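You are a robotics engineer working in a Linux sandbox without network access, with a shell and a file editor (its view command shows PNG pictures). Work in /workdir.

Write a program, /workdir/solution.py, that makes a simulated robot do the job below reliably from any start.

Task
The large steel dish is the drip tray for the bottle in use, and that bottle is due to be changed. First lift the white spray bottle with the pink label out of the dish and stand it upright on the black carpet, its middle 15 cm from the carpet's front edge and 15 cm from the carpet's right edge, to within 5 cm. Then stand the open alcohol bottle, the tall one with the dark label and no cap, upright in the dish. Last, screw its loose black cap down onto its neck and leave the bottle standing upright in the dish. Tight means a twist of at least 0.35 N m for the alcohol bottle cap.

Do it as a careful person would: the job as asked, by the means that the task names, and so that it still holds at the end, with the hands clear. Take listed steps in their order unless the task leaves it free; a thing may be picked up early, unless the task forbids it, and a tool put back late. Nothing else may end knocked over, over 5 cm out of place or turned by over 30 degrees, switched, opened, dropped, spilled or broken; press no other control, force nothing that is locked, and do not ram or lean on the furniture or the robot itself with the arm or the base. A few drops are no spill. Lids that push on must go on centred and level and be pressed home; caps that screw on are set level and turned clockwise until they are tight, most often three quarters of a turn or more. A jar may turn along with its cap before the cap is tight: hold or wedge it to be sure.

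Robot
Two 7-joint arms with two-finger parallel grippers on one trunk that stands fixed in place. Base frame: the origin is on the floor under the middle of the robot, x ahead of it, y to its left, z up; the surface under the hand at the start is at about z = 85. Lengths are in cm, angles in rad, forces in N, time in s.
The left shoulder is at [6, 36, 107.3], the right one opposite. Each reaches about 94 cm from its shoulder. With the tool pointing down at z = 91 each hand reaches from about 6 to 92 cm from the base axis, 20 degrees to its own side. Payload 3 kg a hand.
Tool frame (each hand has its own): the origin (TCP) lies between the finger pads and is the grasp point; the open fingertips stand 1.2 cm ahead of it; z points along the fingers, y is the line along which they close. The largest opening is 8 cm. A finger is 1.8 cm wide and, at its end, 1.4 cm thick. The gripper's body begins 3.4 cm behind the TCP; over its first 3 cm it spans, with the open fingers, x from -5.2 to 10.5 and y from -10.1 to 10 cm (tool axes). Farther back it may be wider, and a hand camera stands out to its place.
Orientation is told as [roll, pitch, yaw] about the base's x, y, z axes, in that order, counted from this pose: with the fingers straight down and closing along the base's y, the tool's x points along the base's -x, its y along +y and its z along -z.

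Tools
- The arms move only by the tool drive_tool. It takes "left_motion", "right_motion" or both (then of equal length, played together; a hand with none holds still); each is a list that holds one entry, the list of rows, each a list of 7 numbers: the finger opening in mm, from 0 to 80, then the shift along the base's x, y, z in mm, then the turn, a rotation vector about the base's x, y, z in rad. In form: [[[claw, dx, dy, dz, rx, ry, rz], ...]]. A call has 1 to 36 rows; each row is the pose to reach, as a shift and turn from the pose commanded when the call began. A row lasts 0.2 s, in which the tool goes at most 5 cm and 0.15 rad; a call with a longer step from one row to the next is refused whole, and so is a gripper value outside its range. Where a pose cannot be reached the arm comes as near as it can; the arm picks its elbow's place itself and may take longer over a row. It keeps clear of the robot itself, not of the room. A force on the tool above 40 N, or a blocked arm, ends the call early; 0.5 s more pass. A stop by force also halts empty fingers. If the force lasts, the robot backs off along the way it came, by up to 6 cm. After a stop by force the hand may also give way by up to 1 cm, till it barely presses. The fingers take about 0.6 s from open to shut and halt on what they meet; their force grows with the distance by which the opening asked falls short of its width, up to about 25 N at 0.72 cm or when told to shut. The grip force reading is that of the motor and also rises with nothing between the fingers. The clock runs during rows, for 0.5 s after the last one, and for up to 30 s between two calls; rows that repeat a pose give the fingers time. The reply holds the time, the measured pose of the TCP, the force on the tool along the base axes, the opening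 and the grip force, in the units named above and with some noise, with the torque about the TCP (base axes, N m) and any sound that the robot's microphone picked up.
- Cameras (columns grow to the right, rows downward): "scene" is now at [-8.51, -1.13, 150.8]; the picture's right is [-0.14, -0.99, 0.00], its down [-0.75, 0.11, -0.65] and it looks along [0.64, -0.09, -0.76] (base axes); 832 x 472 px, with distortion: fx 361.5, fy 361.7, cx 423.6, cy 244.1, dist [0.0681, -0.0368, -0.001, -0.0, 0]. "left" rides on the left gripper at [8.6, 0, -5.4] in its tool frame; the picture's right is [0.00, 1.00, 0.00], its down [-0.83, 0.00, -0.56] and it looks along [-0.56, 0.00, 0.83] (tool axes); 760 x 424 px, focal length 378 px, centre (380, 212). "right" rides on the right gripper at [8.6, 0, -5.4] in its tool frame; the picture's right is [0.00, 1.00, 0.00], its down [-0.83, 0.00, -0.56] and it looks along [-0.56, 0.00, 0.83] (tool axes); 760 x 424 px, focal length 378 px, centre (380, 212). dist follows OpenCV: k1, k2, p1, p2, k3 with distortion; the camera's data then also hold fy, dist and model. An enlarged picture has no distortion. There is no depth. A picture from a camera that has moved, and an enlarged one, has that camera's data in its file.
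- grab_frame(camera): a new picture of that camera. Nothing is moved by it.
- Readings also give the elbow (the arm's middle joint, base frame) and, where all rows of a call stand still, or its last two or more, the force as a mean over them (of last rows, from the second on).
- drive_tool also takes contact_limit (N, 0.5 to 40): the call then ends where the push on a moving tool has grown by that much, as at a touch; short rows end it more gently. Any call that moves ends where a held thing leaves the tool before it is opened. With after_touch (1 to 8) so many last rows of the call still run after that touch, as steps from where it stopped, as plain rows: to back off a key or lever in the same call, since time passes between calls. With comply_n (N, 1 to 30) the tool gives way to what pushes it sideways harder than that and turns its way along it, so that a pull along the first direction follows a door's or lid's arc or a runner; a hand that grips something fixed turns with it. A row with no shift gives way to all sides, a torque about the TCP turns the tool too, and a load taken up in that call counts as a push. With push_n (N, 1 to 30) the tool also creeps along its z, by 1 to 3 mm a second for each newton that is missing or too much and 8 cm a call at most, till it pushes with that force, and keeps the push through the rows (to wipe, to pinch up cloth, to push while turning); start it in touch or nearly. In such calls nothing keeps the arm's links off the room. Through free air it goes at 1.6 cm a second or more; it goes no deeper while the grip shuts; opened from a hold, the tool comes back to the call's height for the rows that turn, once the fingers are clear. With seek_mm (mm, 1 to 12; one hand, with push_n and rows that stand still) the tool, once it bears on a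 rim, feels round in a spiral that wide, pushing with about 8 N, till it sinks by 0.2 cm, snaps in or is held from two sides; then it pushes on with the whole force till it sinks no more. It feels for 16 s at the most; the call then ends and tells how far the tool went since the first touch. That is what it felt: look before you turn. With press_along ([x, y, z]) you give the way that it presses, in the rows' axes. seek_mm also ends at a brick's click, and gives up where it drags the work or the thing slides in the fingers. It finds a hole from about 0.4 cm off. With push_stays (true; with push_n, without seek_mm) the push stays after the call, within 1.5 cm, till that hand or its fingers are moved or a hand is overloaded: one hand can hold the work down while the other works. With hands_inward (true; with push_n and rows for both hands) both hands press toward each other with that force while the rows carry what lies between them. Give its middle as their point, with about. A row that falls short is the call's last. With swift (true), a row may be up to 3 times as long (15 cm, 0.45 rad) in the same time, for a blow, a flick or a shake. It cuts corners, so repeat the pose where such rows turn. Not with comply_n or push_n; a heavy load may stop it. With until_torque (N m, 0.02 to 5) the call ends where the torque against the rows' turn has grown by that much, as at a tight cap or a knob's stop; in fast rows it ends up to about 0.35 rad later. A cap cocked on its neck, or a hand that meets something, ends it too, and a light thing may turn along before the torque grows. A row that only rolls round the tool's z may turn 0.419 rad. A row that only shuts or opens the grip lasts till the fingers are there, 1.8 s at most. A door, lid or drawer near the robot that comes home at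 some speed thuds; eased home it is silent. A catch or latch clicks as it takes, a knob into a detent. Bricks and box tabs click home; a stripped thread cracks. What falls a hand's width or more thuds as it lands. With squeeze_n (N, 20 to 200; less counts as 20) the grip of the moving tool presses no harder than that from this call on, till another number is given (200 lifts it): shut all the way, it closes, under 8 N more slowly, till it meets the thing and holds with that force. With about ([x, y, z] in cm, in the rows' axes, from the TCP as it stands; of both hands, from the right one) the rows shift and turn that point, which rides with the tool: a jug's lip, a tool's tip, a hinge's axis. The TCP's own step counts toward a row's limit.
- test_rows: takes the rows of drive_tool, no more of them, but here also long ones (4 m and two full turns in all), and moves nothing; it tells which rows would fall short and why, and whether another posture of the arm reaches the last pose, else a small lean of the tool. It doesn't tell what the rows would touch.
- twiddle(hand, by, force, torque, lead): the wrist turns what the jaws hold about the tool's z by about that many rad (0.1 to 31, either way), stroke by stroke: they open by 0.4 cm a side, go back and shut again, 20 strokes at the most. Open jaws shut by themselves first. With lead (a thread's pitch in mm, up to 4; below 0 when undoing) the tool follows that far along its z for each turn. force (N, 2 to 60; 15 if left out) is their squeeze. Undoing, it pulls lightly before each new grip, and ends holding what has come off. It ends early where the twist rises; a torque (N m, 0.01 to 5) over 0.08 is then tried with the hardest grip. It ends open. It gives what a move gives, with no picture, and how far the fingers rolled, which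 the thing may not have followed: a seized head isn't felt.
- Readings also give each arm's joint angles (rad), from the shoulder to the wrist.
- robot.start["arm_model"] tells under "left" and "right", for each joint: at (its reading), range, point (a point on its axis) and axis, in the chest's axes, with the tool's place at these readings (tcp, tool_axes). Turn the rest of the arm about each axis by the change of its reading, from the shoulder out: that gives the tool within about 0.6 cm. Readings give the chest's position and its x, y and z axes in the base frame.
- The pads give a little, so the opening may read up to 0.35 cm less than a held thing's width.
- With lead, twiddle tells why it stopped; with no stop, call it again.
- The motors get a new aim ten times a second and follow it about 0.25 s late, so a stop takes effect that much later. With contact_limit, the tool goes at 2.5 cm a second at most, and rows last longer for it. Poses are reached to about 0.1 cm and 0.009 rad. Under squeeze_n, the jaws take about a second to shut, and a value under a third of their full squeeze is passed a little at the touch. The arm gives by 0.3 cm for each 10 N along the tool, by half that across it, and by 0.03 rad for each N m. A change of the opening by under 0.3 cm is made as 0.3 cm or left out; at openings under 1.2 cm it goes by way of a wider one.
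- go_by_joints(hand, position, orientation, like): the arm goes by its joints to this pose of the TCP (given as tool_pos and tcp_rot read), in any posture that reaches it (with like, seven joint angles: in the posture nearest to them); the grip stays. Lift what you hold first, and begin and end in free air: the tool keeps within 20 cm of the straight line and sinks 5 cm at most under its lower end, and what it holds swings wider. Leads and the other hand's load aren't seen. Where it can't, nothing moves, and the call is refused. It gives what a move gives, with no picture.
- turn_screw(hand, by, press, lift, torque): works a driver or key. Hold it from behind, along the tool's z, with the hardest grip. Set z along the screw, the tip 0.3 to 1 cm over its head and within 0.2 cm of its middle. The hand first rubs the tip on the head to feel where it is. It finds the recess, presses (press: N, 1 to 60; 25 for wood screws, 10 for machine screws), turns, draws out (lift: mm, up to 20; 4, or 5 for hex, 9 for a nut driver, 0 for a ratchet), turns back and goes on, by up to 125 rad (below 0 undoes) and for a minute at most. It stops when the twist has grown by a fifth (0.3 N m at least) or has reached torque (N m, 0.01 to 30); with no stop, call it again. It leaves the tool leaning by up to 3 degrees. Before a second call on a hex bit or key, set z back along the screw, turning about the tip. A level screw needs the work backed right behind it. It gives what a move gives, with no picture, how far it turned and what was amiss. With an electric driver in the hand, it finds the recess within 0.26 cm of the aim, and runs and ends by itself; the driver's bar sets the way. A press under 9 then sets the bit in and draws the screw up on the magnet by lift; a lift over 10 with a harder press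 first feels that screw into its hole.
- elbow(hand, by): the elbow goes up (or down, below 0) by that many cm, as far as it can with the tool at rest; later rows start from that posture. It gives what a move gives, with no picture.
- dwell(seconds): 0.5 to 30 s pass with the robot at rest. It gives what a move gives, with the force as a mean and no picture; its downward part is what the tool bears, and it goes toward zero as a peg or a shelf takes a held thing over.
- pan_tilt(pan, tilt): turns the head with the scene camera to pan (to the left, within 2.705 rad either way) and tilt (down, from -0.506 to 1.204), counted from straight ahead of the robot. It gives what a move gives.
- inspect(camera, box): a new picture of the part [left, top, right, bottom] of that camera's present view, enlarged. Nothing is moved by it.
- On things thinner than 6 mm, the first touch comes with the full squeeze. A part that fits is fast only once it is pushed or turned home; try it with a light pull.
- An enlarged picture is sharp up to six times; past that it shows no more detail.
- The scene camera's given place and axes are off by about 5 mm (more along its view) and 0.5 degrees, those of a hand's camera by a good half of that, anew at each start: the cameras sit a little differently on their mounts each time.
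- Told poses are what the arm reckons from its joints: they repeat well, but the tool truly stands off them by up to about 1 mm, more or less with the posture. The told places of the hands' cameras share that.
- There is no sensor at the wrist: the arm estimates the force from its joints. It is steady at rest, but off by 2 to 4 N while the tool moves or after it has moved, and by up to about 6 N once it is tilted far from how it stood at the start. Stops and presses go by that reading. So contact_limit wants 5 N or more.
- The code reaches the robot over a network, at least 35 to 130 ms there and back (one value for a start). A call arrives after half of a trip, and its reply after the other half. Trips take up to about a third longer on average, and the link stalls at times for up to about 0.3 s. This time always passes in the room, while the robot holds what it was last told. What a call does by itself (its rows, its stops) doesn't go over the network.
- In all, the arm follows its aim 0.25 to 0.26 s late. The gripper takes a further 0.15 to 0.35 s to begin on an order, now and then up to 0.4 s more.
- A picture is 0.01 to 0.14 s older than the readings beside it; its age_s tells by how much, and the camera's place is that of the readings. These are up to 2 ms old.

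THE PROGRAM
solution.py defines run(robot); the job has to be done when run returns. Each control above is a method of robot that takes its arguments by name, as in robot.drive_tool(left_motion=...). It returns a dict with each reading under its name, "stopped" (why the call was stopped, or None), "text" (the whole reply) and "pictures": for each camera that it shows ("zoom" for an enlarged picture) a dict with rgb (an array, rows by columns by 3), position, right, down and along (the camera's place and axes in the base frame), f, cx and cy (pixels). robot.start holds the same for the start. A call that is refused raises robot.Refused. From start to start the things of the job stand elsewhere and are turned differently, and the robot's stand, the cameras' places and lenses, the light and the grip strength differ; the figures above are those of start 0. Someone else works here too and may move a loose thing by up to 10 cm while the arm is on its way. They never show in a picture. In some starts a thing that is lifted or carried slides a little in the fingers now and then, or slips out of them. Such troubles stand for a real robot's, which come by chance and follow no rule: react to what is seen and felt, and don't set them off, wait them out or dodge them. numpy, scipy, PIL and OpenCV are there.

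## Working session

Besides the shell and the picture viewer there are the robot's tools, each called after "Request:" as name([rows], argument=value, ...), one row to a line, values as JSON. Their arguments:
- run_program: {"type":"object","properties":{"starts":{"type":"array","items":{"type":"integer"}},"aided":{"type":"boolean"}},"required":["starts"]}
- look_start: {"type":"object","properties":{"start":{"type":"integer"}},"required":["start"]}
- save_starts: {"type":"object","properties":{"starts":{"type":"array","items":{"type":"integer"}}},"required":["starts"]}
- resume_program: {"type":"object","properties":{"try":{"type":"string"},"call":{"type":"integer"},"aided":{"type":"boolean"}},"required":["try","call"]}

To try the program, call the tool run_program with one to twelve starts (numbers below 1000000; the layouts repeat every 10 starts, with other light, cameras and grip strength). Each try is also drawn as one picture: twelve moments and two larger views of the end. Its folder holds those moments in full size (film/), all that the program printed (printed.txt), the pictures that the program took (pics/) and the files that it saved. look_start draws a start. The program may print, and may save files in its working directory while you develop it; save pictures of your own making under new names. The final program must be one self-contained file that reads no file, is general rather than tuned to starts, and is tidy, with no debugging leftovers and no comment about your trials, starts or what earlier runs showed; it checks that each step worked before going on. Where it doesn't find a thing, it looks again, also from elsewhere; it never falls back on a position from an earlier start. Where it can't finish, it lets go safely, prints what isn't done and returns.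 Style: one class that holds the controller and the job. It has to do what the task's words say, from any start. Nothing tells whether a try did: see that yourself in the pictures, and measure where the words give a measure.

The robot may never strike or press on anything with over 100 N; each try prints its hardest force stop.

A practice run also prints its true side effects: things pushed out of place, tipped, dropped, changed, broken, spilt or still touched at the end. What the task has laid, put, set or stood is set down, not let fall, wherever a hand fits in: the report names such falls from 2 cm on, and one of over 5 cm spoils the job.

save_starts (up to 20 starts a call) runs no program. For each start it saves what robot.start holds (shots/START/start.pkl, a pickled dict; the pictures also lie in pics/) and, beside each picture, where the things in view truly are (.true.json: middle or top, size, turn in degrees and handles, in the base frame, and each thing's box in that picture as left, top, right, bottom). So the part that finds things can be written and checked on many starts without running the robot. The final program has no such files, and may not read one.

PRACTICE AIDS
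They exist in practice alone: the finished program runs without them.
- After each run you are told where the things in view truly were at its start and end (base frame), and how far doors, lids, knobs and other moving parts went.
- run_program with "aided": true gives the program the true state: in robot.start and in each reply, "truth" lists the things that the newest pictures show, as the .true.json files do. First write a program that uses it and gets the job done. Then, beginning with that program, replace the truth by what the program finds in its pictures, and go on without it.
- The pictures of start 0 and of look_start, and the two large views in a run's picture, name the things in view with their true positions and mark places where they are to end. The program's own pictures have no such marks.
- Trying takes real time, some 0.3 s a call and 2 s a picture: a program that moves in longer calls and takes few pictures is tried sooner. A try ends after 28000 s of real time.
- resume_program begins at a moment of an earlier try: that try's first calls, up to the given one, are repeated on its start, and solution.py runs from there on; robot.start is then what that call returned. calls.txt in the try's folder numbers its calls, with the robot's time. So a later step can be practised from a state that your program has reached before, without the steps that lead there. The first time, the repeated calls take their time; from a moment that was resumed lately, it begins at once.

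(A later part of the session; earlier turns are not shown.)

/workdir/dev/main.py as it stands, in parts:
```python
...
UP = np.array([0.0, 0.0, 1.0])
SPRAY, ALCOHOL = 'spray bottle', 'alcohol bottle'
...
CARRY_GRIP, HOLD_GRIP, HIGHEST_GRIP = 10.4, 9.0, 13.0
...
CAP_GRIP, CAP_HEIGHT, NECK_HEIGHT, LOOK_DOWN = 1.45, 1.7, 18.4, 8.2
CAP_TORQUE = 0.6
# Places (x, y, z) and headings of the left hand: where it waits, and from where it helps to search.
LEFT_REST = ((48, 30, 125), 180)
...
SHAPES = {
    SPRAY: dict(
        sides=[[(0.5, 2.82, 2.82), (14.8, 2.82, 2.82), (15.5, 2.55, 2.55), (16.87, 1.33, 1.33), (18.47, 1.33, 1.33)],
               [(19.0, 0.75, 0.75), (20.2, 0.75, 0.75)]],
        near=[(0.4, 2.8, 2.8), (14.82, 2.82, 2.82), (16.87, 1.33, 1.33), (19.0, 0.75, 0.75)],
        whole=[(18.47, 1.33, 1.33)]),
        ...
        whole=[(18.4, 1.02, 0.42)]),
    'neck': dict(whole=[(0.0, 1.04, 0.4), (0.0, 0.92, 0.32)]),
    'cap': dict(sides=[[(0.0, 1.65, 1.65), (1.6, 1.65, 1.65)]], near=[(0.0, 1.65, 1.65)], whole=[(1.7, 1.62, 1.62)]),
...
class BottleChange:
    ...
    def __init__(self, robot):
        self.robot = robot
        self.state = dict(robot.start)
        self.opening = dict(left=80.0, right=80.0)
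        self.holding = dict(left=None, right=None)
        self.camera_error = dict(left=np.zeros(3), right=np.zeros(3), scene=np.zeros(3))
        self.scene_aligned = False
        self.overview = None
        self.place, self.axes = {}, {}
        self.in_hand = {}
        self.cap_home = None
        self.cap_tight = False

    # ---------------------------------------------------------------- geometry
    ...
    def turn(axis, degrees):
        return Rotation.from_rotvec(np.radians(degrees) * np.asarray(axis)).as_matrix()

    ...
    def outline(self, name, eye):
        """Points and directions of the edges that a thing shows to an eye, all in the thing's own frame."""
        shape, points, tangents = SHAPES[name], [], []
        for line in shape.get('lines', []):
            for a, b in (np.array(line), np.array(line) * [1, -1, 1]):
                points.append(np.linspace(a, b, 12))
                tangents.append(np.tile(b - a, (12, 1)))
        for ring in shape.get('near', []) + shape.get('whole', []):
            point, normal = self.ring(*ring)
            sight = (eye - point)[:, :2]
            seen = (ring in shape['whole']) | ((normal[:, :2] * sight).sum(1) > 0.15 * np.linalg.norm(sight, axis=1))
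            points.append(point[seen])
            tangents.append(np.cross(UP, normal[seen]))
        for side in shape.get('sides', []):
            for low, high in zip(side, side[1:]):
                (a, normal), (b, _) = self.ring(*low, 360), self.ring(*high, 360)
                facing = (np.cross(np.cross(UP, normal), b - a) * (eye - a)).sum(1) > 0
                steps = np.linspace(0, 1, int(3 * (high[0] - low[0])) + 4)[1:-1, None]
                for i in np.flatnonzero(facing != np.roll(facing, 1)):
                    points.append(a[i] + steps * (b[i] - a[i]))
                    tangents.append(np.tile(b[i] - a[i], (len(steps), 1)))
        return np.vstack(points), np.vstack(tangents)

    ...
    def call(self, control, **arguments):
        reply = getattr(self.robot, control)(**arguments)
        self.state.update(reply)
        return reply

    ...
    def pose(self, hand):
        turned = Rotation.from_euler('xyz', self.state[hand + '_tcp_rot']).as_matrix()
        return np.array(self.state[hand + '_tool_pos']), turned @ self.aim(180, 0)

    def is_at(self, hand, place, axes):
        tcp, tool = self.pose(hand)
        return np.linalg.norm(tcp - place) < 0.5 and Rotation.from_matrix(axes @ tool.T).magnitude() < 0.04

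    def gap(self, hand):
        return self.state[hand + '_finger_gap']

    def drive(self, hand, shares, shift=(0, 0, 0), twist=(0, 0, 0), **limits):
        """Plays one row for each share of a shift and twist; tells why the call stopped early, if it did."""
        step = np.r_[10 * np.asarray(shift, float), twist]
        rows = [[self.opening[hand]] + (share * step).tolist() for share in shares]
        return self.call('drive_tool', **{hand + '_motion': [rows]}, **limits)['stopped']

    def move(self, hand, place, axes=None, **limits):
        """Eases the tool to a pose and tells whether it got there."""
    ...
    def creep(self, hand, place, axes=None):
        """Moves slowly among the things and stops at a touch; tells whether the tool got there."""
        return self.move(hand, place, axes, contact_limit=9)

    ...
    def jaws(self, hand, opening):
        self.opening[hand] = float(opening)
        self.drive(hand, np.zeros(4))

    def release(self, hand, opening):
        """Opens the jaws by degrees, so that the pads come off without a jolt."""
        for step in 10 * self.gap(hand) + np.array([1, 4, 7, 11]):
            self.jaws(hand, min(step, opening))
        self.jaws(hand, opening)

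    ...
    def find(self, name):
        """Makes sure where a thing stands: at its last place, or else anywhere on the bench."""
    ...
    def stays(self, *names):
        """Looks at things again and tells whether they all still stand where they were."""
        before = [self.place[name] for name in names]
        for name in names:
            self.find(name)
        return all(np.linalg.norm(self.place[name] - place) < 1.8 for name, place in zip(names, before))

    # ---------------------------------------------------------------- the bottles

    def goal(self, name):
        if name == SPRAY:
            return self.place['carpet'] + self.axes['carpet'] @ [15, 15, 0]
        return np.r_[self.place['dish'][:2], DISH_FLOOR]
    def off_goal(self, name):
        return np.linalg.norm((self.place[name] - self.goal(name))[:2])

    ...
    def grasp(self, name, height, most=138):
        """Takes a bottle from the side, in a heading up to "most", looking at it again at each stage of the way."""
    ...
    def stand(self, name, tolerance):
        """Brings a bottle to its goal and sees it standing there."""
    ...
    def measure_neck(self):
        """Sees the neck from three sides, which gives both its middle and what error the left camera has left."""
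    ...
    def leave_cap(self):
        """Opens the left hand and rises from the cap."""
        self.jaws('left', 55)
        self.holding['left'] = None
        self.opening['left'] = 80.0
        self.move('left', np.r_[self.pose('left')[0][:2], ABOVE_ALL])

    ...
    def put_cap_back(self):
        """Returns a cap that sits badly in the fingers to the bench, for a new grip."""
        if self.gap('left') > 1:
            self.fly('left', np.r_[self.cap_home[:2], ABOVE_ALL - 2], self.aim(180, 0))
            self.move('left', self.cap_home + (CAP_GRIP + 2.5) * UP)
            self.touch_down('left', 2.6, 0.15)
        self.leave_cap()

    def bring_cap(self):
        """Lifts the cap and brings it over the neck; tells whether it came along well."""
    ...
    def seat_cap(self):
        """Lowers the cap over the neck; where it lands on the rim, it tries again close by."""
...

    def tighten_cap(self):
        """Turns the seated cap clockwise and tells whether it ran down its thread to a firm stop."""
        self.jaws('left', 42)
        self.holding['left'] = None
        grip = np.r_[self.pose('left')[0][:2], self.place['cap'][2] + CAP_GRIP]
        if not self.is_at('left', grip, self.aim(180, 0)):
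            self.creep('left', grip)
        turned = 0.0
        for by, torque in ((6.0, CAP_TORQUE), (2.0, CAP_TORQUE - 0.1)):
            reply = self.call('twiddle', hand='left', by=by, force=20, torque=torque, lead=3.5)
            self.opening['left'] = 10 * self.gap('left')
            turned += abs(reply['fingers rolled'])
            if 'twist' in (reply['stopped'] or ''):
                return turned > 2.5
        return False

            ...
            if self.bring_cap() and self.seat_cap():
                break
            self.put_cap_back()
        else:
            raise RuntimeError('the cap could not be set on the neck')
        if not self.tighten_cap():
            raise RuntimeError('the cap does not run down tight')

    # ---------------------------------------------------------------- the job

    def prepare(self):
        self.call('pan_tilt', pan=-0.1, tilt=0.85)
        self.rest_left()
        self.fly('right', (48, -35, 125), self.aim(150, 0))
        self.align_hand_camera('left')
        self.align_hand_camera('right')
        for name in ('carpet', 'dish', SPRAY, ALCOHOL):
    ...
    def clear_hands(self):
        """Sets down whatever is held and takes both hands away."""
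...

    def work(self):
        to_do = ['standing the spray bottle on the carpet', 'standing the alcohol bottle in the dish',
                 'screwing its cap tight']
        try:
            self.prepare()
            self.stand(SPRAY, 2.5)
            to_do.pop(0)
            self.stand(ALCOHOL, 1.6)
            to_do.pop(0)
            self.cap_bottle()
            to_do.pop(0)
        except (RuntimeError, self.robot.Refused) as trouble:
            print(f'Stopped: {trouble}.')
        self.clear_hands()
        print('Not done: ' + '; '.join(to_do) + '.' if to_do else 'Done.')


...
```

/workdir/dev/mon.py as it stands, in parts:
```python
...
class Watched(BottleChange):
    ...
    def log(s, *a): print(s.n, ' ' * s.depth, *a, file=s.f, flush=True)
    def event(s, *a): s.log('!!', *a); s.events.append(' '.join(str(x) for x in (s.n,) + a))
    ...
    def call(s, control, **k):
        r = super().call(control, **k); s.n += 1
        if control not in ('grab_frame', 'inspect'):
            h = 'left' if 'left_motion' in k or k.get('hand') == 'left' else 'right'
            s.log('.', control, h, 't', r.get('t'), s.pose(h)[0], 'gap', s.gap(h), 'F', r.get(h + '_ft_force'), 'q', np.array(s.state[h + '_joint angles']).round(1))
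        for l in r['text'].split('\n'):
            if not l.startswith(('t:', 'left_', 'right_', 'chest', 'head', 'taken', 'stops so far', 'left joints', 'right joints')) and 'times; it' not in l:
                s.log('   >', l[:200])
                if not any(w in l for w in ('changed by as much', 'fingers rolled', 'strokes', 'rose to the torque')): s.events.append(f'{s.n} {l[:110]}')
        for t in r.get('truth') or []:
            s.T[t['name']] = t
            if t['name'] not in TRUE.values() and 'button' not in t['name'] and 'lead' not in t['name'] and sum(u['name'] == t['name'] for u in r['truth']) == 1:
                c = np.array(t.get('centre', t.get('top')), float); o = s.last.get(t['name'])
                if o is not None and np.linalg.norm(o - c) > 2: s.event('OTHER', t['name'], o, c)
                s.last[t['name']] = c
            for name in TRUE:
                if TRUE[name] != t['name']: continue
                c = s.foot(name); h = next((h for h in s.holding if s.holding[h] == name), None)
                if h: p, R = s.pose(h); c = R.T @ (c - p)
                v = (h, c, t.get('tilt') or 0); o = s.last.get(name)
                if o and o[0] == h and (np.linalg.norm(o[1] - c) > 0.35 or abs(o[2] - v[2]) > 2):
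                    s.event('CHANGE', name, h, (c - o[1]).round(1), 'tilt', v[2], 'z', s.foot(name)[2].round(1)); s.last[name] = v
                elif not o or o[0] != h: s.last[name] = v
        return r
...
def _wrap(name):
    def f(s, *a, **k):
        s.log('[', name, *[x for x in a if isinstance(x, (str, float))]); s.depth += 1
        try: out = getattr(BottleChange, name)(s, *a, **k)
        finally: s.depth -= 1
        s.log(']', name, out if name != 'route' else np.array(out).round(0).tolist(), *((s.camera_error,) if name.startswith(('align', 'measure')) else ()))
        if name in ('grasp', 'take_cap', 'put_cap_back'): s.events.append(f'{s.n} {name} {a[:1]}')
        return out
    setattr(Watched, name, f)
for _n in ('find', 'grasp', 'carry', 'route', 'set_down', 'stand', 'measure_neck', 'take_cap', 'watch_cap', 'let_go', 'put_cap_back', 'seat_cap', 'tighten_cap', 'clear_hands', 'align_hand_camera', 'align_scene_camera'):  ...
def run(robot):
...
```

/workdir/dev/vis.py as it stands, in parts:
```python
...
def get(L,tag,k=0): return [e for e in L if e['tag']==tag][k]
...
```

```bash
cd /workdir; ls runs | cut -c1-3 | uniq -c | tr '\n' ' '; for f in runs/0{09,10,11,12,13,14}_*/events.txt; do grep -H CHANGE $f | cut -c1-130; done; grep -l -i -E "slid|CHANGE" runs/00[1-8]*/*.txt | head -20
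```

```text
      1 002       1 003       1 004       1 005      10 006       1 007       1 008       1 009      10 010       1 011       1 012       1 013       1 014      12 015       6 016 runs/009_start0/events.txt:126 CHANGE alcohol bottle right [ 0.  -0.6  0. ] tilt 0 z 86.4
runs/009_start0/events.txt:126 CHANGE cap None [-0.5 -0.3  0. ] tilt 0 z 103.4
runs/010_start1/events.txt:78 CHANGE alcohol bottle right [-0.   1.5 -0.8] tilt 0 z 86.4
runs/010_start13/events.txt:128 CHANGE cap None [-0.2  0.3  0. ] tilt 0 z 103.4
runs/010_start14/events.txt:43 CHANGE spray bottle right [-0.7  0.  -0. ] tilt 1 z 86.6
runs/010_start15/events.txt:84 CHANGE alcohol bottle right [ 0.  -0.   0.4] tilt 18 z 86.9
runs/010_start15/events.txt:84 CHANGE dish None [-0.1 -1.2  0. ] tilt 0 z 85.0
runs/010_start15/events.txt:86 CHANGE alcohol bottle right [0.2 0.1 1.9] tilt 6 z 87.4
runs/010_start15/events.txt:89 CHANGE alcohol bottle right [ 0. -0.  1.] tilt 0 z 85.0
runs/010_start17/events.txt:69 CHANGE alcohol bottle right [-1.1 -0.  -0.1] tilt 0 z 85.7
runs/010_start17/events.txt:83 CHANGE alcohol bottle right [-0.2 -0.1  0.6] tilt 3 z 90.6
runs/010_start17/events.txt:94 CHANGE alcohol bottle right [-0.1  0.  -0.5] tilt 0 z 86.4
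runs/010_start17/events.txt:140 CHANGE alcohol bottle right [-0.  -1.2 -0. ] tilt 0 z 86.4
runs/010_start17/events.txt:140 CHANGE cap None [-0.8 -0.9  0. ] tilt 0 z 103.4
runs/010_start8/events.txt:39 CHANGE spray bottle right [-0.5  0.  -0.1] tilt 0 z 86.6
runs/003_start0/printed.txt
runs/004_start0/printed.txt
runs/006_start1/printed.txt
runs/006_start10/printed.txt
runs/006_start8/printed.txt
runs/006_start9/printed.txt
runs/007_start6/o.txt
runs/008_start10/o.txtgrep: runs/011_*/events.txt: No such file or directory
grep: runs/012_*/events.txt: No such file or directory
grep: runs/013_*/events.txt: No such file or directory
grep: runs/014_*/events.txt: No such file or directory
```

```bash
cd /workdir; grep -H -i -E "slid|CHANGE" runs/006_start{1,10,8,9}/printed.txt runs/007_start6/o.txt runs/008_start10/o.txt | grep -v "changed by as much" | cut -c1-190 | head -30; ls runs | grep -E "^006" | tr '\n' ' '
```

```text
runs/006_start1/printed.txt:43 drive_tool t 65.8 CHANGE alcohol bottle right [-0.05 -0.02  0.16] -> [-3.48 -0.04  0.18] yaw 58.0 58.0 tilt 0 1 L [ 47.96  30.04 125.04] 8.0 R [ 35.17 -12.88  
runs/006_start1/printed.txt:46 drive_tool t 67.2 CHANGE parts dish None [ 35.2 -25.   86.4] -> [ 34.9 -26.8  86.4] yaw -90.0 -88.0 tilt 0 0 L [ 47.98  30.03 125.03] 8.0 R [ 35.19 -16.83  99.
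runs/006_start1/printed.txt:47 drive_tool t 68.4 CHANGE parts dish None [ 34.9 -26.8  86.4] -> [ 34.5 -31.   86.4] yaw -88.0 -87.0 tilt 0 0 L [ 47.97  30.04 125.03] 8.0 R [ 35.19 -21.03  99.
runs/006_start1/printed.txt:48 drive_tool t 69.6 CHANGE parts dish None [ 34.5 -31.   86.4] -> [ 34.2 -34.9  86.4] yaw -87.0 -86.0 tilt 0 0 L [ 47.97  30.02 125.04] 8.0 R [ 35.2  -24.98  99.
runs/006_start1/printed.txt:50 drive_tool t 71.4 CHANGE parts dish None [ 34.2 -34.9  86.4] -> [ 33.4 -44.8  86.4] yaw -86.0 -83.0 tilt 0 0 L [ 47.97  30.03 125.04] 8.0 R [ 34.21 -34.95  99.
runs/006_start1/printed.txt:51 drive_tool t 74.7 CHANGE parts dish None [ 33.4 -44.8  86.4] -> [ 33.2 -48.2  86.4] yaw -83.0 -81.0 tilt 0 0 L [ 47.96  30.03 125.04] 8.0 R [ 33.94 -38.27  97.
runs/006_start10/printed.txt:22 drive_tool t 31.2 CHANGE glue activator bottle right [-1.93 -0.03  0.04] -> [-2.9  -0.04 -0.01] yaw -90.0 -106.0 tilt 0 0 L [ 47.99  30.01 124.98] 7.99 R [ 53
runs/006_start8/printed.txt:18 drive_tool t 27.9 CHANGE glue activator bottle right [-1.86  0.07  0.18] -> [-4.56  0.09  0.16] yaw -90.0 -89.0 tilt 0 0 L [ 48.01  29.99 124.99] 8.0 R [ 45.22
runs/006_start8/printed.txt:21 drive_tool t 29.9 CHANGE parts dish None [ 45.2 -20.   86.4] -> [ 50.9 -15.9  86.4] yaw -90.0 -99.0 tilt 0 0 L [ 47.99  30.   125.  ] 8.0 R [ 54.49 -14.1  101.
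runs/006_start8/printed.txt:22 drive_tool t 31.6 CHANGE parts dish None [ 50.9 -15.9  86.4] -> [59.2 -9.4 88.9] yaw -99.0 -117.0 tilt 0 0 L [ 48.  30. 125.] 8.0 R [ 63.72  -8.07 101.5 ] 5.5 
runs/006_start8/printed.txt:23 drive_tool t 33.4 CHANGE parts dish None [59.2 -9.4 88.9] -> [69.1 -4.6 89. ] yaw -117.0 -110.0 tilt 0 0 L [ 48.    29.99 125.01] 8.0 R [ 73.08  -1.97 101.54] 
runs/006_start8/printed.txt:27 drive_tool t 37.1 CHANGE parts dish None [69.1 -4.6 89. ] -> [67.9 -5.3 87. ] yaw -110.0 -115.0 tilt 0 0 L [ 48.01  29.99 125.  ] 8.0 R [ 72.96  -2.09 101.45] 
runs/006_start8/printed.txt:28 drive_tool t 38.9 CHANGE glue activator bottle None [71.4 -2.8 96.5] -> [73.1 -9.1 95.7] yaw -131.0 -130.0 tilt 6 39 L [ 48.02  29.97 124.99] 8.0 R [ 73.05 -12
runs/006_start8/printed.txt:32 drive_tool t 41.0 CHANGE glue activator bottle None [73.1 -9.1 95.7] -> [ 70.9 -33.   87.8] yaw -130.0 -116.0 tilt 39 90 L [ 48.02  30.   124.99] 8.0 R [ 73.04
runs/006_start8/printed.txt:33 drive_tool t 44.2 CHANGE glue activator bottle None [ 70.9 -33.   87.8] -> [ 55.3 -98.6   2.9] yaw -116.0 -169.0 tilt 90 91 L [ 48.01  29.99 125.  ] 8.0 R [ 55
runs/006_start8/printed.txt:34 drive_tool t 51.5 CHANGE glue activator bottle None [ 55.3 -98.6   2.9] -> [ 57.3 -98.2   2.8] yaw -169.0 -169.0 tilt 91 90 L [ 48.01  29.97 125.  ] 8.0 R [55.
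runs/006_start9/printed.txt:43 drive_tool t 66.1 CHANGE alcohol bottle right [-0.13  0.02  0.08] -> [-3.71  0.08  0.14] yaw 69.0 69.0 tilt 0 1 L [ 48.  30. 125.] 8.01 R [43.78 -0.5  99.71] 4
runs/006_start9/printed.txt:47 drive_tool t 69.1 CHANGE alcohol bottle right [-3.71  0.08  0.14] -> [-4.05 -0.01  0.29] yaw 69.0 103.0 tilt 1 1 L [ 48.02  30.01 125.  ] 8.01 R [ 44.77 -13.38
runs/006_start9/printed.txt:49 inspect t 70.5 CHANGE parts dish None [ 45.2 -20.   86.4] -> [ 46.8 -29.3  86.4] yaw -90.0 -90.0 tilt 0 0 L [ 48.01  30.   125.01] 8.01 R [ 45.16 -20.08  99.71
runs/006_start9/printed.txt:50 drive_tool t 72.2 CHANGE parts dish None [ 46.8 -29.3  86.4] -> [ 49.  -38.4  86.4] yaw -90.0 -86.0 tilt 0 0 L [ 48.01  29.99 125.01] 8.01 R [ 46.83 -29.26  99
runs/006_start9/printed.txt:51 drive_tool t 75.0 CHANGE parts dish None [ 49.  -38.4  86.4] -> [ 49.7 -40.7  86.4] yaw -86.0 -85.0 tilt 0 0 L [ 48.01  29.99 125.01] 8.01 R [ 47.42 -31.54  98
006_start1 006_start10 006_start2 006_start3 006_start4 006_start5 006_start6 006_start7 006_start8 006_start9 
```

```bash
cd /workdir; grep -n twiddle runs/015_start{21,22,23}/calls.txt; cat dev/g3.py | head -40; cat > solution.py <<'EOF'
import numpy as np
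def run(robot):
    f = open('o.txt', 'w')
    def show(tag, r):
        v = robot.grab_frame(camera='scene')
        T = {t['name']: t for t in v['truth']}
        c = T.get('alcohol bottle cap', {}); b = T.get('alcohol bottle', {})
        print(tag, 'yaw', round(np.degrees(r['left_tcp_rot'][2]), 1), 'Ml', r['left_moment'][2], 'Mr', r['right_moment'][2], 'Fr', r['right_ft_force'], 'gap', r['left_finger_gap'], r['left_finger_force'],
              'cap', c.get('turn', c.get('turned', c.get('yaw'))), 'bottle', b.get('turn', b.get('turned', b.get('yaw'))), r['stopped'], file=f, flush=True)
        return c
    r = robot.drive_tool(left_motion=[[[50, 0, 0, 0, 0, 0, 0]] * 4]); print(show('open', r), file=f)
    r = robot.drive_tool(left_motion=[[[50, 0, 0, 0, 0, 0, 0.25 * k] for k in (1, 2, 3, 4, 4, 4)]]); show('back', r)
    r = robot.drive_tool(left_motion=[[[0, 0, 0, 0, 0, 0, 0]] * 6]); show('shut', r)
    for k in range(14):
        r = robot.drive_tool(left_motion=[[[0, 0, 0, 0, 0, 0, -0.025]] * 4]); show(k, r)
EOF
```

```text
runs/015_start21/calls.txt:124:124 226.8 s twiddle
runs/015_start22/calls.txt:151:151 274.8 s twiddle
runs/015_start23/calls.txt:129:129 229.6 s twiddle
from vis import *
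from scipy.spatial.transform import Rotation as Rot
R0=np.diag([-1.,1.,-1.]); out=[]; ims=[]
for i in range(20):
    s=pickle.load(open(f'../shots/{i}/start.pkl','rb'))
    for h in('left','right'):
        p=s['pictures'][h]; R=Rot.from_euler('xyz',s[h+'_tcp_rot']).as_matrix()@R0; o=np.array(s[h+'_tool_pos'])
        if i<2: print(R.T@(p['position']-o),(R.T@np.c_[p['right'],p['down'],p['along']]).round(4).tolist())
        ims.append(rectify(p,o+0.9*R[:,0],R[:,1],R[:,2],(2.5,7),(-2.5,2),s=100))
Image.fromarray(np.vstack([np.hstack(ims[1:5]),np.hstack(ims[7:11])])).save('/tmp/m.png')
```

Request:
resume_program(try="015_start21", call=124, aided=true)

```text
start 21: the program ran to its end; ended at 253 s after 34 calls; force stops 0; side effects: alcohol is still touched; alcohol/cap is still touched; picture: runs/017_start21/film.png
truly, at the start (base frame, cm): glue activator bottle middle [35.2, -25.0, 95.6], turned -90.0 degrees; black bench carpet top [64.0, 0.0, 85.6], turned -90.0 degrees; alcohol bottle middle [35.1, -12.8, 94.2], turned 58.0 degrees; parts dish top [35.2, -25.0, 86.4], turned -90.0 degrees; activator spray button middle [35.2, -25.0, 105.9], slid to -0.0 (shut 0.0, open 0.4); steel parts dish middle [35.2, -25.0, 87.1], turned -90.0 degrees
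truly, at the end (base frame, cm): glue activator bottle middle [62.6, -6.5, 94.8], turned -118.0 degrees; black bench carpet top [64.0, 0.0, 85.6], turned -90.0 degrees; alcohol bottle middle [35.2, -25.0, 95.6], turned 24.0 degrees; parts dish top [35.2, -25.0, 86.4], turned -90.0 degrees; alcohol bottle cap middle [35.2, -25.0, 104.3], turned -2.0 degrees; steel parts dish middle [35.2, -25.0, 87.1], turned -90.0 degrees
truly, parts that move: activator spray button slides from 0 (shut) to 4 (open) mm: -0 at the start, -0 to -0 on the way, -0 at the end; multimeter dial turns from 0 (shut) to 180 (open) degrees: 0 at the start, 0 to 0 on the way, 0 at the end
```

```bash
cd /workdir; cat runs/017*/o.txt | cut -c1-260
```

```text
open yaw -162.3 Ml 0.1 Mr 0.1 Fr [0.3, -1.4, 0.5] gap 5.0 0.1 cap 0.0 bottle 26.0 None
{'name': 'alcohol bottle cap', 'centre': [35.2, -24.9, 104.3], 'size': [3.3, 3.3, 1.7], 'yaw': 0.0, 'tilt': 0, 'foot_top_z': [103.4, 105.1]}
back yaw -105.1 Ml -0.02 Mr 0.1 Fr [0.3, -1.2, 0.5] gap 5.0 0.0 cap 0.0 bottle 26.0 None
shut yaw -104.9 Ml 0.14 Mr -0.03 Fr [0.2, -1.4, 0.3] gap 3.18 45.1 cap 0.0 bottle 26.0 None
0 yaw -105.7 Ml 0.42 Mr -0.34 Fr [-0.5, -1.1, 0.1] gap 3.16 45.3 cap -1.0 bottle 25.0 None
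1 yaw -106.4 Ml 0.73 Mr -0.57 Fr [-0.3, -0.5, 0.5] gap 3.16 45.1 cap -2.0 bottle 25.0 None
2 yaw -107.2 Ml 0.91 Mr -0.93 Fr [-0.3, -0.2, 0.4] gap 3.16 45.3 cap -2.0 bottle 24.0 None
3 yaw -108.1 Ml 1.34 Mr -1.31 Fr [-1.3, -1.2, 0.8] gap 3.16 44.8 cap -3.0 bottle 24.0 None
4 yaw -109.7 Ml 1.3 Mr -1.26 Fr [-2.6, -0.5, 1.1] gap 3.16 44.9 cap -3.0 bottle 24.0 None
5 yaw -111.5 Ml 1.0 Mr -1.13 Fr [-1.2, -0.5, 0.8] gap 3.18 44.8 cap -3.0 bottle 24.0 None
6 yaw -113.1 Ml 0.88 Mr -1.0 Fr [-0.7, -0.7, 0.3] gap 3.19 44.7 cap None bottle 24.0 None
7 yaw -114.8 Ml 0.77 Mr -0.87 Fr [-0.7, -1.4, 0.1] gap 3.21 45.0 cap None bottle 24.0 None
8 yaw -116.2 Ml 0.92 Mr -0.95 Fr [-1.7, -2.3, 0.0] gap 3.21 44.7 cap None bottle 24.0 None
9 yaw -117.5 Ml 0.87 Mr -0.95 Fr [-2.1, -2.5, -0.1] gap 3.21 45.2 cap None bottle 24.0 None
10 yaw -119.1 Ml 0.72 Mr -0.81 Fr [-1.8, -1.9, -0.1] gap 3.21 45.2 cap None bottle 24.0 None
11 yaw -120.3 Ml 0.81 Mr -0.83 Fr [-1.2, -1.2, -0.3] gap 3.21 45.0 cap None bottle 24.0 None
12 yaw -121.9 Ml 0.82 Mr -0.75 Fr [-1.4, -1.5, 0.0] gap 3.21 44.8 cap None bottle 24.0 None
13 yaw -123.4 Ml 0.89 Mr -0.75 Fr [-1.9, -2.5, 0.6] gap 3.21 44.8 cap None bottle 24.0 None
```

```bash
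cd /workdir/dev; python - <<'EOF'
s = open('main.py').read()
def rep(a, b, n=1):
    global s
    assert s.count(a) >= 1, a
    s = s.replace(a, b, n)
rep("CAP_TORQUE = 0.6\n", "# Twists in N m: what the cap is turned with, and what both wrists must then feel.\nCAP_TORQUE, PROOF_TORQUE = 0.6, 0.5\n")
rep("""    'neck': dict(""", """    'capped bottle': dict(
        sides=[[(0.3, 2.28, 1.0), (14.4, 2.28, 1.0), (15.5, 1.95, 0.85)], [(17.0, 1.65, 1.65), (18.6, 1.65, 1.65)]],
        near=[(6.85, 2.28, 1.0), (7.1, 2.28, 1.0), (14.5, 2.28, 1.0), (17.0, 1.65, 1.65)],
        whole=[(18.7, 1.62, 1.62)]),
    'neck': dict(""")
rep("        self.cap_tight = False\n", "        self.done = set()\n")
rep("""        shape, points, tangents = SHAPES[name], [], []
""", """        shape, points, tangents = SHAPES['capped bottle' if name == ALCOHOL and 'cap' in self.done else name], [], []
""")
rep('''        self.find(name)
        for _ in range(8):
            self.find('dish')
            if self.off_goal(name) < tolerance:
                return
            self.grasp(name, CARRY_GRIP)
            home = self.place[name]
''', '''        self.done.discard(name)
        self.find(name)
        for _ in range(8):
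            self.find('dish')
            if self.off_goal(name) < tolerance:
                self.done.add(name)
                return
            self.grasp(name, CARRY_GRIP)
            if name == SPRAY:
                self.find(ALCOHOL)
            home = self.place[name]
''')
rep('''        self.jaws('left', 55)
        self.holding['left'] = None
''', '''        self.release('left', 55)
        self.holding['left'] = None
''')
a = s.index("    def tighten_cap(self):"); b = s.index("    # ---------------------------------------------------------------- the job")
s = s[:a] + '''    def cap_resists(self):
        """Tries the cap with a slow clockwise twist; tells whether both wrists feel enough of it."""
        def moments():
            return np.array([self.state['left_moment'][2], -self.state['right_moment'][2]])

        tcp, tool = self.pose('left')
        self.move('left', tcp, self.turn(UP, 30) @ tool)
        slack = moments()
        self.jaws('left', 0)
        for _ in range(12):
            self.drive('left', np.ones(4), twist=-0.018 * UP)
            twist = (moments() - slack).min()
            if twist > PROOF_TORQUE:
                break
        self.drive('left', np.ones(2), twist=0.02 * UP)
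        self.release('left', 45)
        return twist > PROOF_TORQUE

    def tighten_cap(self):
        """Turns the seated cap clockwise and tells whether it ran down its thread and is tight."""
        self.jaws('left', 42)
        self.holding['left'] = None
        grip = np.r_[self.pose('left')[0][:2], self.place['cap'][2] + CAP_GRIP]
        if not self.is_at('left', grip, self.aim(180, 0)):
            self.creep('left', grip)
        turned = 0.0
        for by in (6.0, 2.0, 2.0):
            reply = self.call('twiddle', hand='left', by=by, force=20, torque=CAP_TORQUE, lead=3.5)
            self.opening['left'] = 10 * self.gap('left')
            turned += abs(reply['fingers rolled'])
            if 'twist' in (reply['stopped'] or '') and self.cap_resists():
                return turned > 2.5
        return False

    def take_cap_off(self):
        """Unscrews a cap that went on crooked and lifts it off the neck."""
        self.call('twiddle', hand='left', by=-6.0, force=30, lead=-3.5)
        self.jaws('left', 0)
        if not self.creep('left', self.pose('left')[0] + 3 * UP):
            raise RuntimeError('the cap neither runs down tight nor comes off')
        self.holding['left'] = 'cap'

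    def cap_bottle(self):
        """Holds the alcohol bottle in the dish with the right hand and screws the cap on with the left."""
        self.grasp(ALCOHOL, HOLD_GRIP, most=126)
        self.measure_neck()
        for _ in range(5):
            self.take_cap()
            if self.bring_cap() and self.seat_cap():
                if self.tighten_cap():
                    self.done.add('cap')
                    return
                self.take_cap_off()
            self.put_cap_back()
        raise RuntimeError('the cap does not go on')

''' + s[b:]
a = s.index("    def work(self):"); b = s.index("def run(robot):")
s = s[:a] + '''    def change_bottle(self):
        """The three steps, and then a last look at both bottles with the hands out of the way."""
        self.prepare()
        self.stand(SPRAY, 2.5)
        self.stand(ALCOHOL, 1.6)
        self.cap_bottle()
        self.clear_hands()
        self.stand(SPRAY, 3.5)
        self.stand(ALCOHOL, 2.2)

    def work(self):
        for part in (self.change_bottle, self.clear_hands):
            try:
                part()
            except (RuntimeError, self.robot.Refused) as trouble:
                print(f'Stopped: {trouble}.')
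        steps = {SPRAY: 'standing the spray bottle on the carpet', ALCOHOL: 'standing the alcohol bottle in the dish',
                 'cap': 'screwing its cap tight'}
        to_do = [words for step, words in steps.items() if step not in self.done]
        print('Not done: ' + '; '.join(to_do) + '.' if to_do else 'Done.')


''' + s[b:]
open('main.py', 'w').write(s)
m = open('mon.py').read()
m = m.replace("'watch_cap', ", "'watch_cap', 'cap_resists', 'take_cap_off', ").replace("'F', r.get(h + '_ft_force'),", "'F', r.get(h + '_ft_force'), 'M', s.state['left_moment'][2], s.state['right_moment'][2],")
m = m.replace("if name in ('grasp', 'take_cap', 'put_cap_back')", "if name in ('grasp', 'take_cap', 'put_cap_back', 'take_cap_off')")
open('mon.py', 'w').write(m)
EOF
cat > e3.py <<'EOF'
class Tilted(Watched):
    tilt = 0
    def aim(s, heading, pitch):
        return super().aim(heading, pitch + (s.tilt if (heading, pitch) == (180, 0) else 0))
    def take_cap(s):
        first = s.cap_home is None
        s.tilt = {20: 5, 25: 8}.get(round(-s.place['dish'][1] / 5) * 5, 0) + (6 if s.place['dish'][0] > 43 else 0) if first else 0
        s.event('tilt', s.tilt)
        super().take_cap(); s.tilt = 0
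def run(robot):
    w = Tilted(robot)
    try: w.work()
    except Exception: s = traceback.format_exc(); w.log(s); print(s[-600:])
    open('events.txt', 'w').write('\n'.join(w.events) + f'\n{w.n} calls t={w.state["t"]}\n')
EOF
cat main.py mon.py e3.py > ../solution.py
```

```text
(no output)
```

Request:
run_program(starts=[12,21,25], aided=true)

```text
start 12: the program ran to its end; ended at 283 s after 166 calls; force stops 0; side effects: none; picture: runs/018_start12/film.png
truly, at the start (base frame, cm): glue activator bottle middle [40.2, -20.0, 95.6], turned -90.0 degrees; black bench carpet top [69.0, 5.0, 85.6], turned -90.0 degrees; alcohol bottle middle [41.8, -1.4, 94.2], turned -106.0 degrees; parts dish top [40.2, -20.0, 86.4], turned -90.0 degrees; activator spray button middle [40.2, -20.0, 105.9], slid to -0.0 (shut 0.0, open 0.4); steel parts dish middle [40.2, -20.0, 87.1], turned -90.0 degrees; alcohol bottle cap middle [40.0, 15.0, 85.8], turned -90.0 degrees
truly, at the end (base frame, cm): glue activator bottle middle [67.1, -1.3, 94.8], turned -118.0 degrees; black bench carpet top [69.0, 5.0, 85.6], turned -90.0 degrees; alcohol bottle middle [40.2, -20.1, 95.6], turned -55.0 degrees; parts dish top [40.2, -20.0, 86.4], turned -90.0 degrees; alcohol bottle cap middle [40.2, -20.1, 104.3], turned 5.0 degrees; steel parts dish middle [40.2, -20.0, 87.1], turned -90.0 degrees; activator spray button middle [67.1, -1.3, 105.1], slid to -0.0 (shut 0.0, open 0.4)
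truly, parts that move: activator spray button slides from 0 (shut) to 4 (open) mm: -0 at the start, -0 to -0 on the way, -0 at the end; multimeter dial turns from 0 (shut) to 180 (open) degrees: 0 at the start, 0 to 0 on the way, 0 at the end
Done.

start 21: the program ran to its end; ended at 286 s after 158 calls; force stops 0; side effects: none; picture: runs/018_start21/film.png
truly, at the start (base frame, cm): glue activator bottle middle [35.2, -25.0, 95.6], turned -90.0 degrees; black bench carpet top [64.0, 0.0, 85.6], turned -90.0 degrees; alcohol bottle middle [35.1, -12.8, 94.2], turned 58.0 degrees; parts dish top [35.2, -25.0, 86.4], turned -90.0 degrees; activator spray button middle [35.2, -25.0, 105.9], slid to -0.0 (shut 0.0, open 0.4); steel parts dish middle [35.2, -25.0, 87.1], turned -90.0 degrees
truly, at the end (base frame, cm): glue activator bottle middle [62.7, -6.5, 94.8], turned -118.0 degrees; black bench carpet top [64.0, 0.0, 85.6], turned -90.0 degrees; alcohol bottle middle [35.4, -25.6, 95.6], turned 36.0 degrees; parts dish top [35.2, -25.0, 86.4], turned -90.0 degrees; alcohol bottle cap middle [35.4, -25.6, 104.3], turned -1.0 degrees; activator spray button middle [62.7, -6.5, 105.1], slid to -0.0 (shut 0.0, open 0.4); steel parts dish middle [35.2, -25.0, 87.1], turned -90.0 degrees; soldering iron middle [83.5, -42.8, 88.9], turned -90.0 degrees
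truly, parts that move: activator spray button slides from 0 (shut) to 4 (open) mm: -0 at the start, -0 to -0 on the way, -0 at the end; multimeter dial turns from 0 (shut) to 180 (open) degrees: 0 at the start, 0 to 0 on the way, 0 at the end
Done.

start 25: the program ran to its end; ended at 288 s after 163 calls; force stops 0; side effects: none; picture: runs/018_start25/film.png
truly, at the start (base frame, cm): glue activator bottle middle [45.2, -20.0, 95.6], turned -90.0 degrees; black bench carpet top [74.0, 5.0, 85.6], turned -90.0 degrees; alcohol bottle middle [45.8, -7.5, 94.2], turned 170.0 degrees; parts dish top [45.2, -20.0, 86.4], turned -90.0 degrees; activator spray button middle [45.2, -20.0, 105.9], slid to -0.0 (shut 0.0, open 0.4); alcohol bottle cap middle [45.0, 15.0, 85.8], turned -90.0 degrees; steel parts dish middle [45.2, -20.0, 87.1], turned -90.0 degrees
truly, at the end (base frame, cm): glue activator bottle middle [72.9, -1.6, 94.8], turned -119.0 degrees; black bench carpet top [74.0, 5.0, 85.6], turned -90.0 degrees; alcohol bottle middle [45.3, -20.0, 95.6], turned -152.0 degrees; parts dish top [45.2, -20.0, 86.4], turned -90.0 degrees; alcohol bottle cap middle [45.3, -20.0, 104.3], turned 4.0 degrees; steel parts dish middle [45.2, -20.0, 87.1], turned -90.0 degrees; activator spray button middle [72.9, -1.6, 105.1], slid to -0.0 (shut 0.0, open 0.4)
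truly, parts that move: activator spray button slides from 0 (shut) to 4 (open) mm: -0 at the start, -0 to -0 on the way, -0 at the end; multimeter dial turns from 0 (shut) to 180 (open) degrees: 0 at the start, 0 to 0 on the way, 0 at the end
Done.
```

```bash
cd /workdir; for d in runs/018_*; do echo "== $d"; grep -v -E "grasp" $d/events.txt | cut -c1-150; done
```

```text
== runs/018_start12
113 tilt 5
114 CHANGE alcohol bottle right [ 0.  -0.  -0.8] tilt 0 z 86.4
123 take_cap ()
124 CHANGE alcohol bottle right [-0.  -0.   0.8] tilt 0 z 86.4
166 calls t=282.4
== runs/018_start21
82 CHANGE alcohol bottle right [-0.  -0.1 -0.5] tilt 1 z 86.4
102 left hand out of reach, approached as far as the arm can: row 19 (row 19: the arm would meet the other arm; sh
103 tilt 8
104 CHANGE alcohol bottle right [ 0.1  0.  -1.3] tilt 0 z 86.4
113 take_cap ()
114 CHANGE alcohol bottle right [-0.1 -0.   1.3] tilt 0 z 86.4
158 calls t=285.4
== runs/018_start25
107 tilt 11
108 CHANGE alcohol bottle right [ 0.1  0.  -1.7] tilt 0 z 86.4
117 take_cap ()
118 CHANGE alcohol bottle right [-0.2 -0.   1.7] tilt 0 z 86.4
163 calls t=286.5
```

```bash
cd /workdir; awk '$1>=117' runs/018_start25/diag.txt | sed 's/ q \[.*//' | cut -c1-150 | grep -v -E "watch_cap|find" | head -64; awk '$1>=92 && $1<=103' runs/018_start21/diag.txt | cut -c1-330 | grep -E "drive_tool|>" | tail -8
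```

```text
117   . drive_tool left t 190.1 [45.05 15.04 86.43] gap 3.2 F [0.0, 0.3, -0.2] M 0.02 0.15
117  ] take_cap None
118  . drive_tool left t 191.1 [45.06 15.03 90.45] gap 3.2 F [-1.6, -1.2, -1.4] M -0.15 0.23
118  !! CHANGE alcohol bottle right [-0.2 -0.   1.7] tilt 0 z 86.4
119   fit cap [45.35 15.03 89.05] yaw 1 lean 11.1 score 0.3 err [ 0.35  0.03 -0.  ] cpu 0.1
120  . drive_tool left t 194.3 [ 45.03  15.06 113.05] gap 3.2 F [-0.2, -0.9, 1.4] M -0.24 0.24
121   fit cap [ 45.31  15.06 111.58] yaw 0 lean 10.8 score 0.27 err [ 0.31 -0.04 -0.07] cpu 0.1
122  . drive_tool left t 198.7 [ 45.36 -20.   112.93] gap 3.2 F [-1.0, 0.4, 0.3] M 0.01 0.21
123   fit cap [ 45.64 -20.01 111.52] yaw 0 lean 11.1 score 0.22 err [ 0.34 -0.01 -0.03] cpu 0.1
123  [ seat_cap
124   . drive_tool left t 202.1 [ 45.06 -20.03 106.73] gap 3.2 F [0.0, 0.9, -0.2] M 0.16 0.21
125   . drive_tool left t 204.4 [ 45.14 -20.02 106.2 ] gap 3.2 F [-1.0, -0.5, 2.3] M 0.08 0.24
125      > stopped in row 9 (left hand): the force on the tool changed by as much as was asked; the commanded pose now lies on the row's line, as far 
126   . drive_tool left t 205.4 [ 45.06 -20.03 106.81] gap 3.2 F [-0.7, -0.1, -0.9] M -0.07 0.22
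127   . drive_tool left t 206.4 [ 45.28 -20.05 106.68] gap 3.2 F [-1.3, -0.4, 0.7] M -0.01 0.22
128   . drive_tool left t 207.4 [ 45.25 -20.   106.7 ] gap 3.2 F [-1.0, -1.4, 0.3] M -0.04 0.22
129   . drive_tool left t 212.0 [ 45.28 -20.   105.16] gap 3.2 F [0.5, -0.1, 1.5] M 0.0 0.17
129      > stopped in row 20 (left hand): the force on the tool changed by as much as was asked; the commanded pose now lies on the row's line, as far
129  ] seat_cap True
129  [ tighten_cap
130   . drive_tool left t 213.8 [ 45.28 -20.   105.16] gap 4.22 F [0.0, -0.1, 1.0] M -0.02 0.24
131   . twiddle left t 232.6 [ 45.23 -19.97 104.84] gap 5.02 F [-1.2, -0.6, -0.6] M 0.0 0.26
131      > fingers rolled: 4.014
131      > strokes: 3
131      > stopped: the twist at the wrist rose to the torque asked for
131   [ cap_resists
132    . drive_tool left t 234.6 [ 45.22 -19.99 104.82] gap 5.02 F [-1.2, -1.2, -0.9] M 0.0 0.27
133    . drive_tool left t 236.2 [ 45.21 -19.99 104.83] gap 3.23 F [-1.1, -1.3, -0.7] M 0.0 0.26
134    . drive_tool left t 237.6 [ 45.22 -19.99 104.83] gap 3.23 F [-1.4, -1.1, -1.0] M 0.23 0.04
135    . drive_tool left t 239.0 [ 45.23 -19.99 104.83] gap 3.23 F [-1.8, -0.9, -1.0] M 0.44 -0.2
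136    . drive_tool left t 240.4 [ 45.24 -19.99 104.83] gap 3.23 F [-2.3, -0.6, -0.7] M 0.63 -0.42
137    . drive_tool left t 241.5 [ 45.23 -19.99 104.83] gap 3.23 F [-2.1, -0.5, -0.5] M 0.37 -0.08
138    . drive_tool left t 243.4 [ 45.23 -20.   104.82] gap 3.33 F [-1.6, -0.2, -0.3] M 0.01 0.28
139    . drive_tool left t 244.8 [ 45.23 -20.   104.82] gap 3.62 F [-1.6, -0.2, -0.3] M 0.01 0.29
140    . drive_tool left t 246.2 [ 45.23 -20.   104.82] gap 3.9 F [-1.6, -0.2, -0.3] M 0.01 0.29
141    . drive_tool left t 248.0 [ 45.23 -20.   104.81] gap 4.32 F [-1.6, -0.3, -0.3] M 0.0 0.28
142    . drive_tool left t 249.4 [ 45.23 -20.   104.82] gap 4.61 F [-1.6, -0.2, -0.3] M 0.01 0.29
142   ] cap_resists True
142  ] tighten_cap True
142  [ clear_hands
143   . drive_tool left t 250.8 [ 45.23 -20.   104.82] gap 4.61 F [-1.6, -0.2, -0.3] M 0.0 0.29
144   . drive_tool left t 252.2 [ 45.23 -20.   104.82] gap 5.02 F [-1.6, -0.2, -0.2] M 0.0 0.28
145   . drive_tool left t 253.6 [ 45.23 -20.   104.82] gap 5.31 F [-1.5, -0.3, -0.2] M 0.0 0.29
146   . drive_tool left t 255.0 [ 45.23 -20.   104.82] gap 5.63 F [-1.6, -0.3, -0.3] M 0.0 0.27
147   . drive_tool left t 256.4 [ 45.23 -20.   104.82] gap 5.63 F [-1.5, -0.2, -0.2] M 0.0 0.28
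148   . drive_tool left t 258.2 [ 45.18 -19.94 114.97] gap 8.0 F [-0.2, 0.5, -0.9] M -0.12 0.28
149   . drive_tool left t 263.0 [ 45.27 -19.97 115.04] gap 8.0 F [-0.4, -0.7, 1.3] M -0.07 0.27
150   . drive_tool left t 269.1 [ 47.95  30.02 124.99] gap 8.0 F [-0.5, -0.9, 1.0] M 0.01 0.2
150   [ let_go
151    . drive_tool right t 271.0 [ 45.32 -20.12  95.41] gap 4.64 F [0.8, -0.6, 2.9] M 0.0 0.22
152    . drive_tool right t 272.4 [ 45.32 -20.12  95.41] gap 4.96 F [0.9, -0.6, 3.1] M 0.01 0.22
153    . drive_tool right t 273.8 [ 45.32 -20.11  95.41] gap 5.25 F [0.9, -0.5, 3.0] M 0.01 0.23
154    . drive_tool right t 275.2 [ 45.32 -20.12  95.41] gap 5.66 F [0.9, -0.6, 2.9] M 0.01 0.22
155    . drive_tool right t 276.8 [ 45.32 -20.11  95.41] gap 8.0 F [0.9, -0.6, 2.9] M 0.01 0.22
156    fit alcohol bottle [ 45.38 -20.16  86.4 ] yaw 27 lean 0.0 score 0.7 err [ 0.08 -0.16  0.  ] cpu 0.4
157    . drive_tool right t 282.3 [ 50.38 -29.91  96.33] gap 8.0 F [-1.2, -0.4, 2.4] M 0.02 -0.01
157   ] let_go None
158   . drive_tool right t 284.9 [ 50.34 -29.89 115.11] gap 8.0 F [0.2, -1.2, 2.2] M 0.02 0.05
159   . drive_tool right t 286.5 [ 50.02 -38.05 117.93] gap 8.0 F [0.6, 0.5, 0.9] M 0.0 0.29
159  ] clear_hands None
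159  [ stand spray bottle 3.5
160    fit spray bottle [72.95 -1.99 85.6 ] yaw 0 lean 0.0 score 0.69 err [ 0.05 -0.39  0.05] cpu 0.1
161    fit dish [ 45.28 -20.16  85.  ] yaw 0 lean 0.0 score 0.57 err [ 0.08 -0.16  0.  ] cpu 0.1
161  ] stand None
93   . drive_tool right t 138.2 [ 38.84 -30.24  95.3 ] gap 7.99 F [-0.2, -2.7, -0.5] M -0.16 -0.04 q [-0.1  0.4 -0.2  2.3  0.7  2.   0.3]
95   . drive_tool right t 141.7 [ 35.34 -25.56  95.45] gap 7.99 F [-0.1, -2.3, 0.6] M -0.15 0.1 q [-0.1  0.3 -0.1  2.4  0.8  1.9  0.3]
96   . drive_tool right t 143.6 [ 35.37 -25.57  95.48] gap 4.58 F [-1.4, -2.0, 0.4] M -0.12 0.1 q [-0.1  0.3 -0.1  2.4  0.8  1.9  0.3]
97   . drive_tool left t 150.2 [ 35.27 -25.49 113.06] gap 7.99 F [-1.0, -0.5, -0.2] M -0.03 0.02 q [ 0.9  0.4  0.4  1.4 -0.1  1.4 -0.3]
98   . drive_tool left t 154.8 [ 35.33 -25.47 112.95] gap 7.99 F [-1.3, -0.1, -0.4] M -0.12 -0.02 q [ 0.7  0.4  0.5  1.4 -0.2  1.4 -1.8]
100   . drive_tool left t 159.6 [ 35.29 -25.54 113.  ] gap 7.99 F [-0.2, -0.5, 0.1] M -0.05 -0.01 q [ 0.9  0.4  0.3  1.4 -0.1  1.4 -0.3]
102   . drive_tool left t 164.2 [ 35.27 -25.43 112.96] gap 7.99 F [-0.9, -1.3, -0.5] M -0.06 0.0 q [ 1.   0.4  0.2  1.4 -0.1  1.4  1.1]
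102      > left hand out of reach, approached as far as the arm can: row 19 (row 19: the arm would meet the other arm; short by 0.0 cm and 0.052 rad)
```

```bash
cd /workdir; ls runs/018_start21/film; awk '$1>=113 && $1<=127' runs/018_start21/diag.txt | cut -c1-200 | grep -E "drive_tool|twiddle|>"
```

```text
00_0s.png
01_9s.png
02_24s.png
03_41s.png
04_58s.png
05_75s.png
06_102s.png
07_125s.png
08_150s.png
09_178s.png
10_250s.png
11_286s.png
113   . drive_tool left t 184.5 [35.1  10.04 86.46] gap 3.21 F [-0.8, 0.3, 0.6] M 0.02 -0.09 q [ 0.7 -0.  -0.   2.8 -0.   0.4  0.7]
114  . drive_tool left t 185.5 [35.09 10.05 90.46] gap 3.21 F [-0.6, 0.1, -1.4] M -0.03 -0.06 q [ 0.7 -0.2 -0.   2.8 -0.   0.6  0.7]
116  . drive_tool left t 188.6 [ 35.12  10.07 112.97] gap 3.21 F [-1.5, 1.0, -0.2] M -0.29 -0.1 q [ 0.8 -0.5 -0.   2.4 -0.   1.2  0.7]
118  . drive_tool left t 193.0 [ 35.37 -25.08 113.06] gap 3.21 F [-0.8, -0.5, 0.3] M 0.06 -0.04 q [ 1.   0.4  0.2  1.4 -0.1  1.4  1.2]
120   . drive_tool left t 196.2 [ 35.23 -25.37 106.74] gap 3.21 F [-0.1, -0.7, -0.5] M -0.06 -0.04 q [ 0.9  0.4  0.2  1.5 -0.1  1.2  1.2]
121   . drive_tool left t 198.8 [ 35.22 -25.42 106.24] gap 3.21 F [-0.3, -1.1, 0.8] M 0.22 -0.04 q [ 0.9  0.4  0.2  1.5 -0.1  1.2  1.2]
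121      > stopped in row 10 (left hand): the force on the tool changed by as much as was asked; the commanded pose now lies on the row's line, as far along as the tool got
122   . drive_tool left t 199.8 [ 35.19 -25.42 106.79] gap 3.21 F [-0.6, 0.4, -0.3] M -0.12 -0.02 q [ 0.9  0.4  0.2  1.5 -0.1  1.2  1.2]
123   . drive_tool left t 200.8 [ 35.34 -25.33 106.79] gap 3.21 F [-0.6, 0.3, -0.1] M -0.1 -0.03 q [ 0.9  0.4  0.2  1.5 -0.1  1.2  1.2]
124   . drive_tool left t 201.7 [ 35.33 -25.33 106.79] gap 3.21 F [-0.9, 0.3, -0.2] M -0.1 -0.03 q [ 0.9  0.4  0.2  1.5 -0.1  1.2  1.2]
125   . drive_tool left t 206.6 [ 35.41 -25.46 105.19] gap 3.21 F [0.4, -0.9, 0.1] M 0.11 -0.06 q [ 0.9  0.4  0.2  1.5 -0.1  1.2  1.2]
125      > stopped in row 21 (left hand): the force on the tool changed by as much as was asked; the commanded pose now lies on the row's line, as far along as the tool got
126   . drive_tool left t 208.3 [ 35.41 -25.46 105.19] gap 4.21 F [0.4, 0.1, -0.7] M 0.04 0.09 q [ 0.9  0.4  0.2  1.5 -0.1  1.2  1.2]
127   . twiddle left t 236.1 [ 35.26 -25.52 104.84] gap 5.0 F [-0.1, -0.5, -1.0] M -0.21 0.09 q [ 0.6  0.5  0.6  1.5 -0.3  1.2 -1.5]
127      > fingers rolled: 4.102
127      > strokes: 4
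127      > stopped: the twist at the wrist rose to the torque asked for
```

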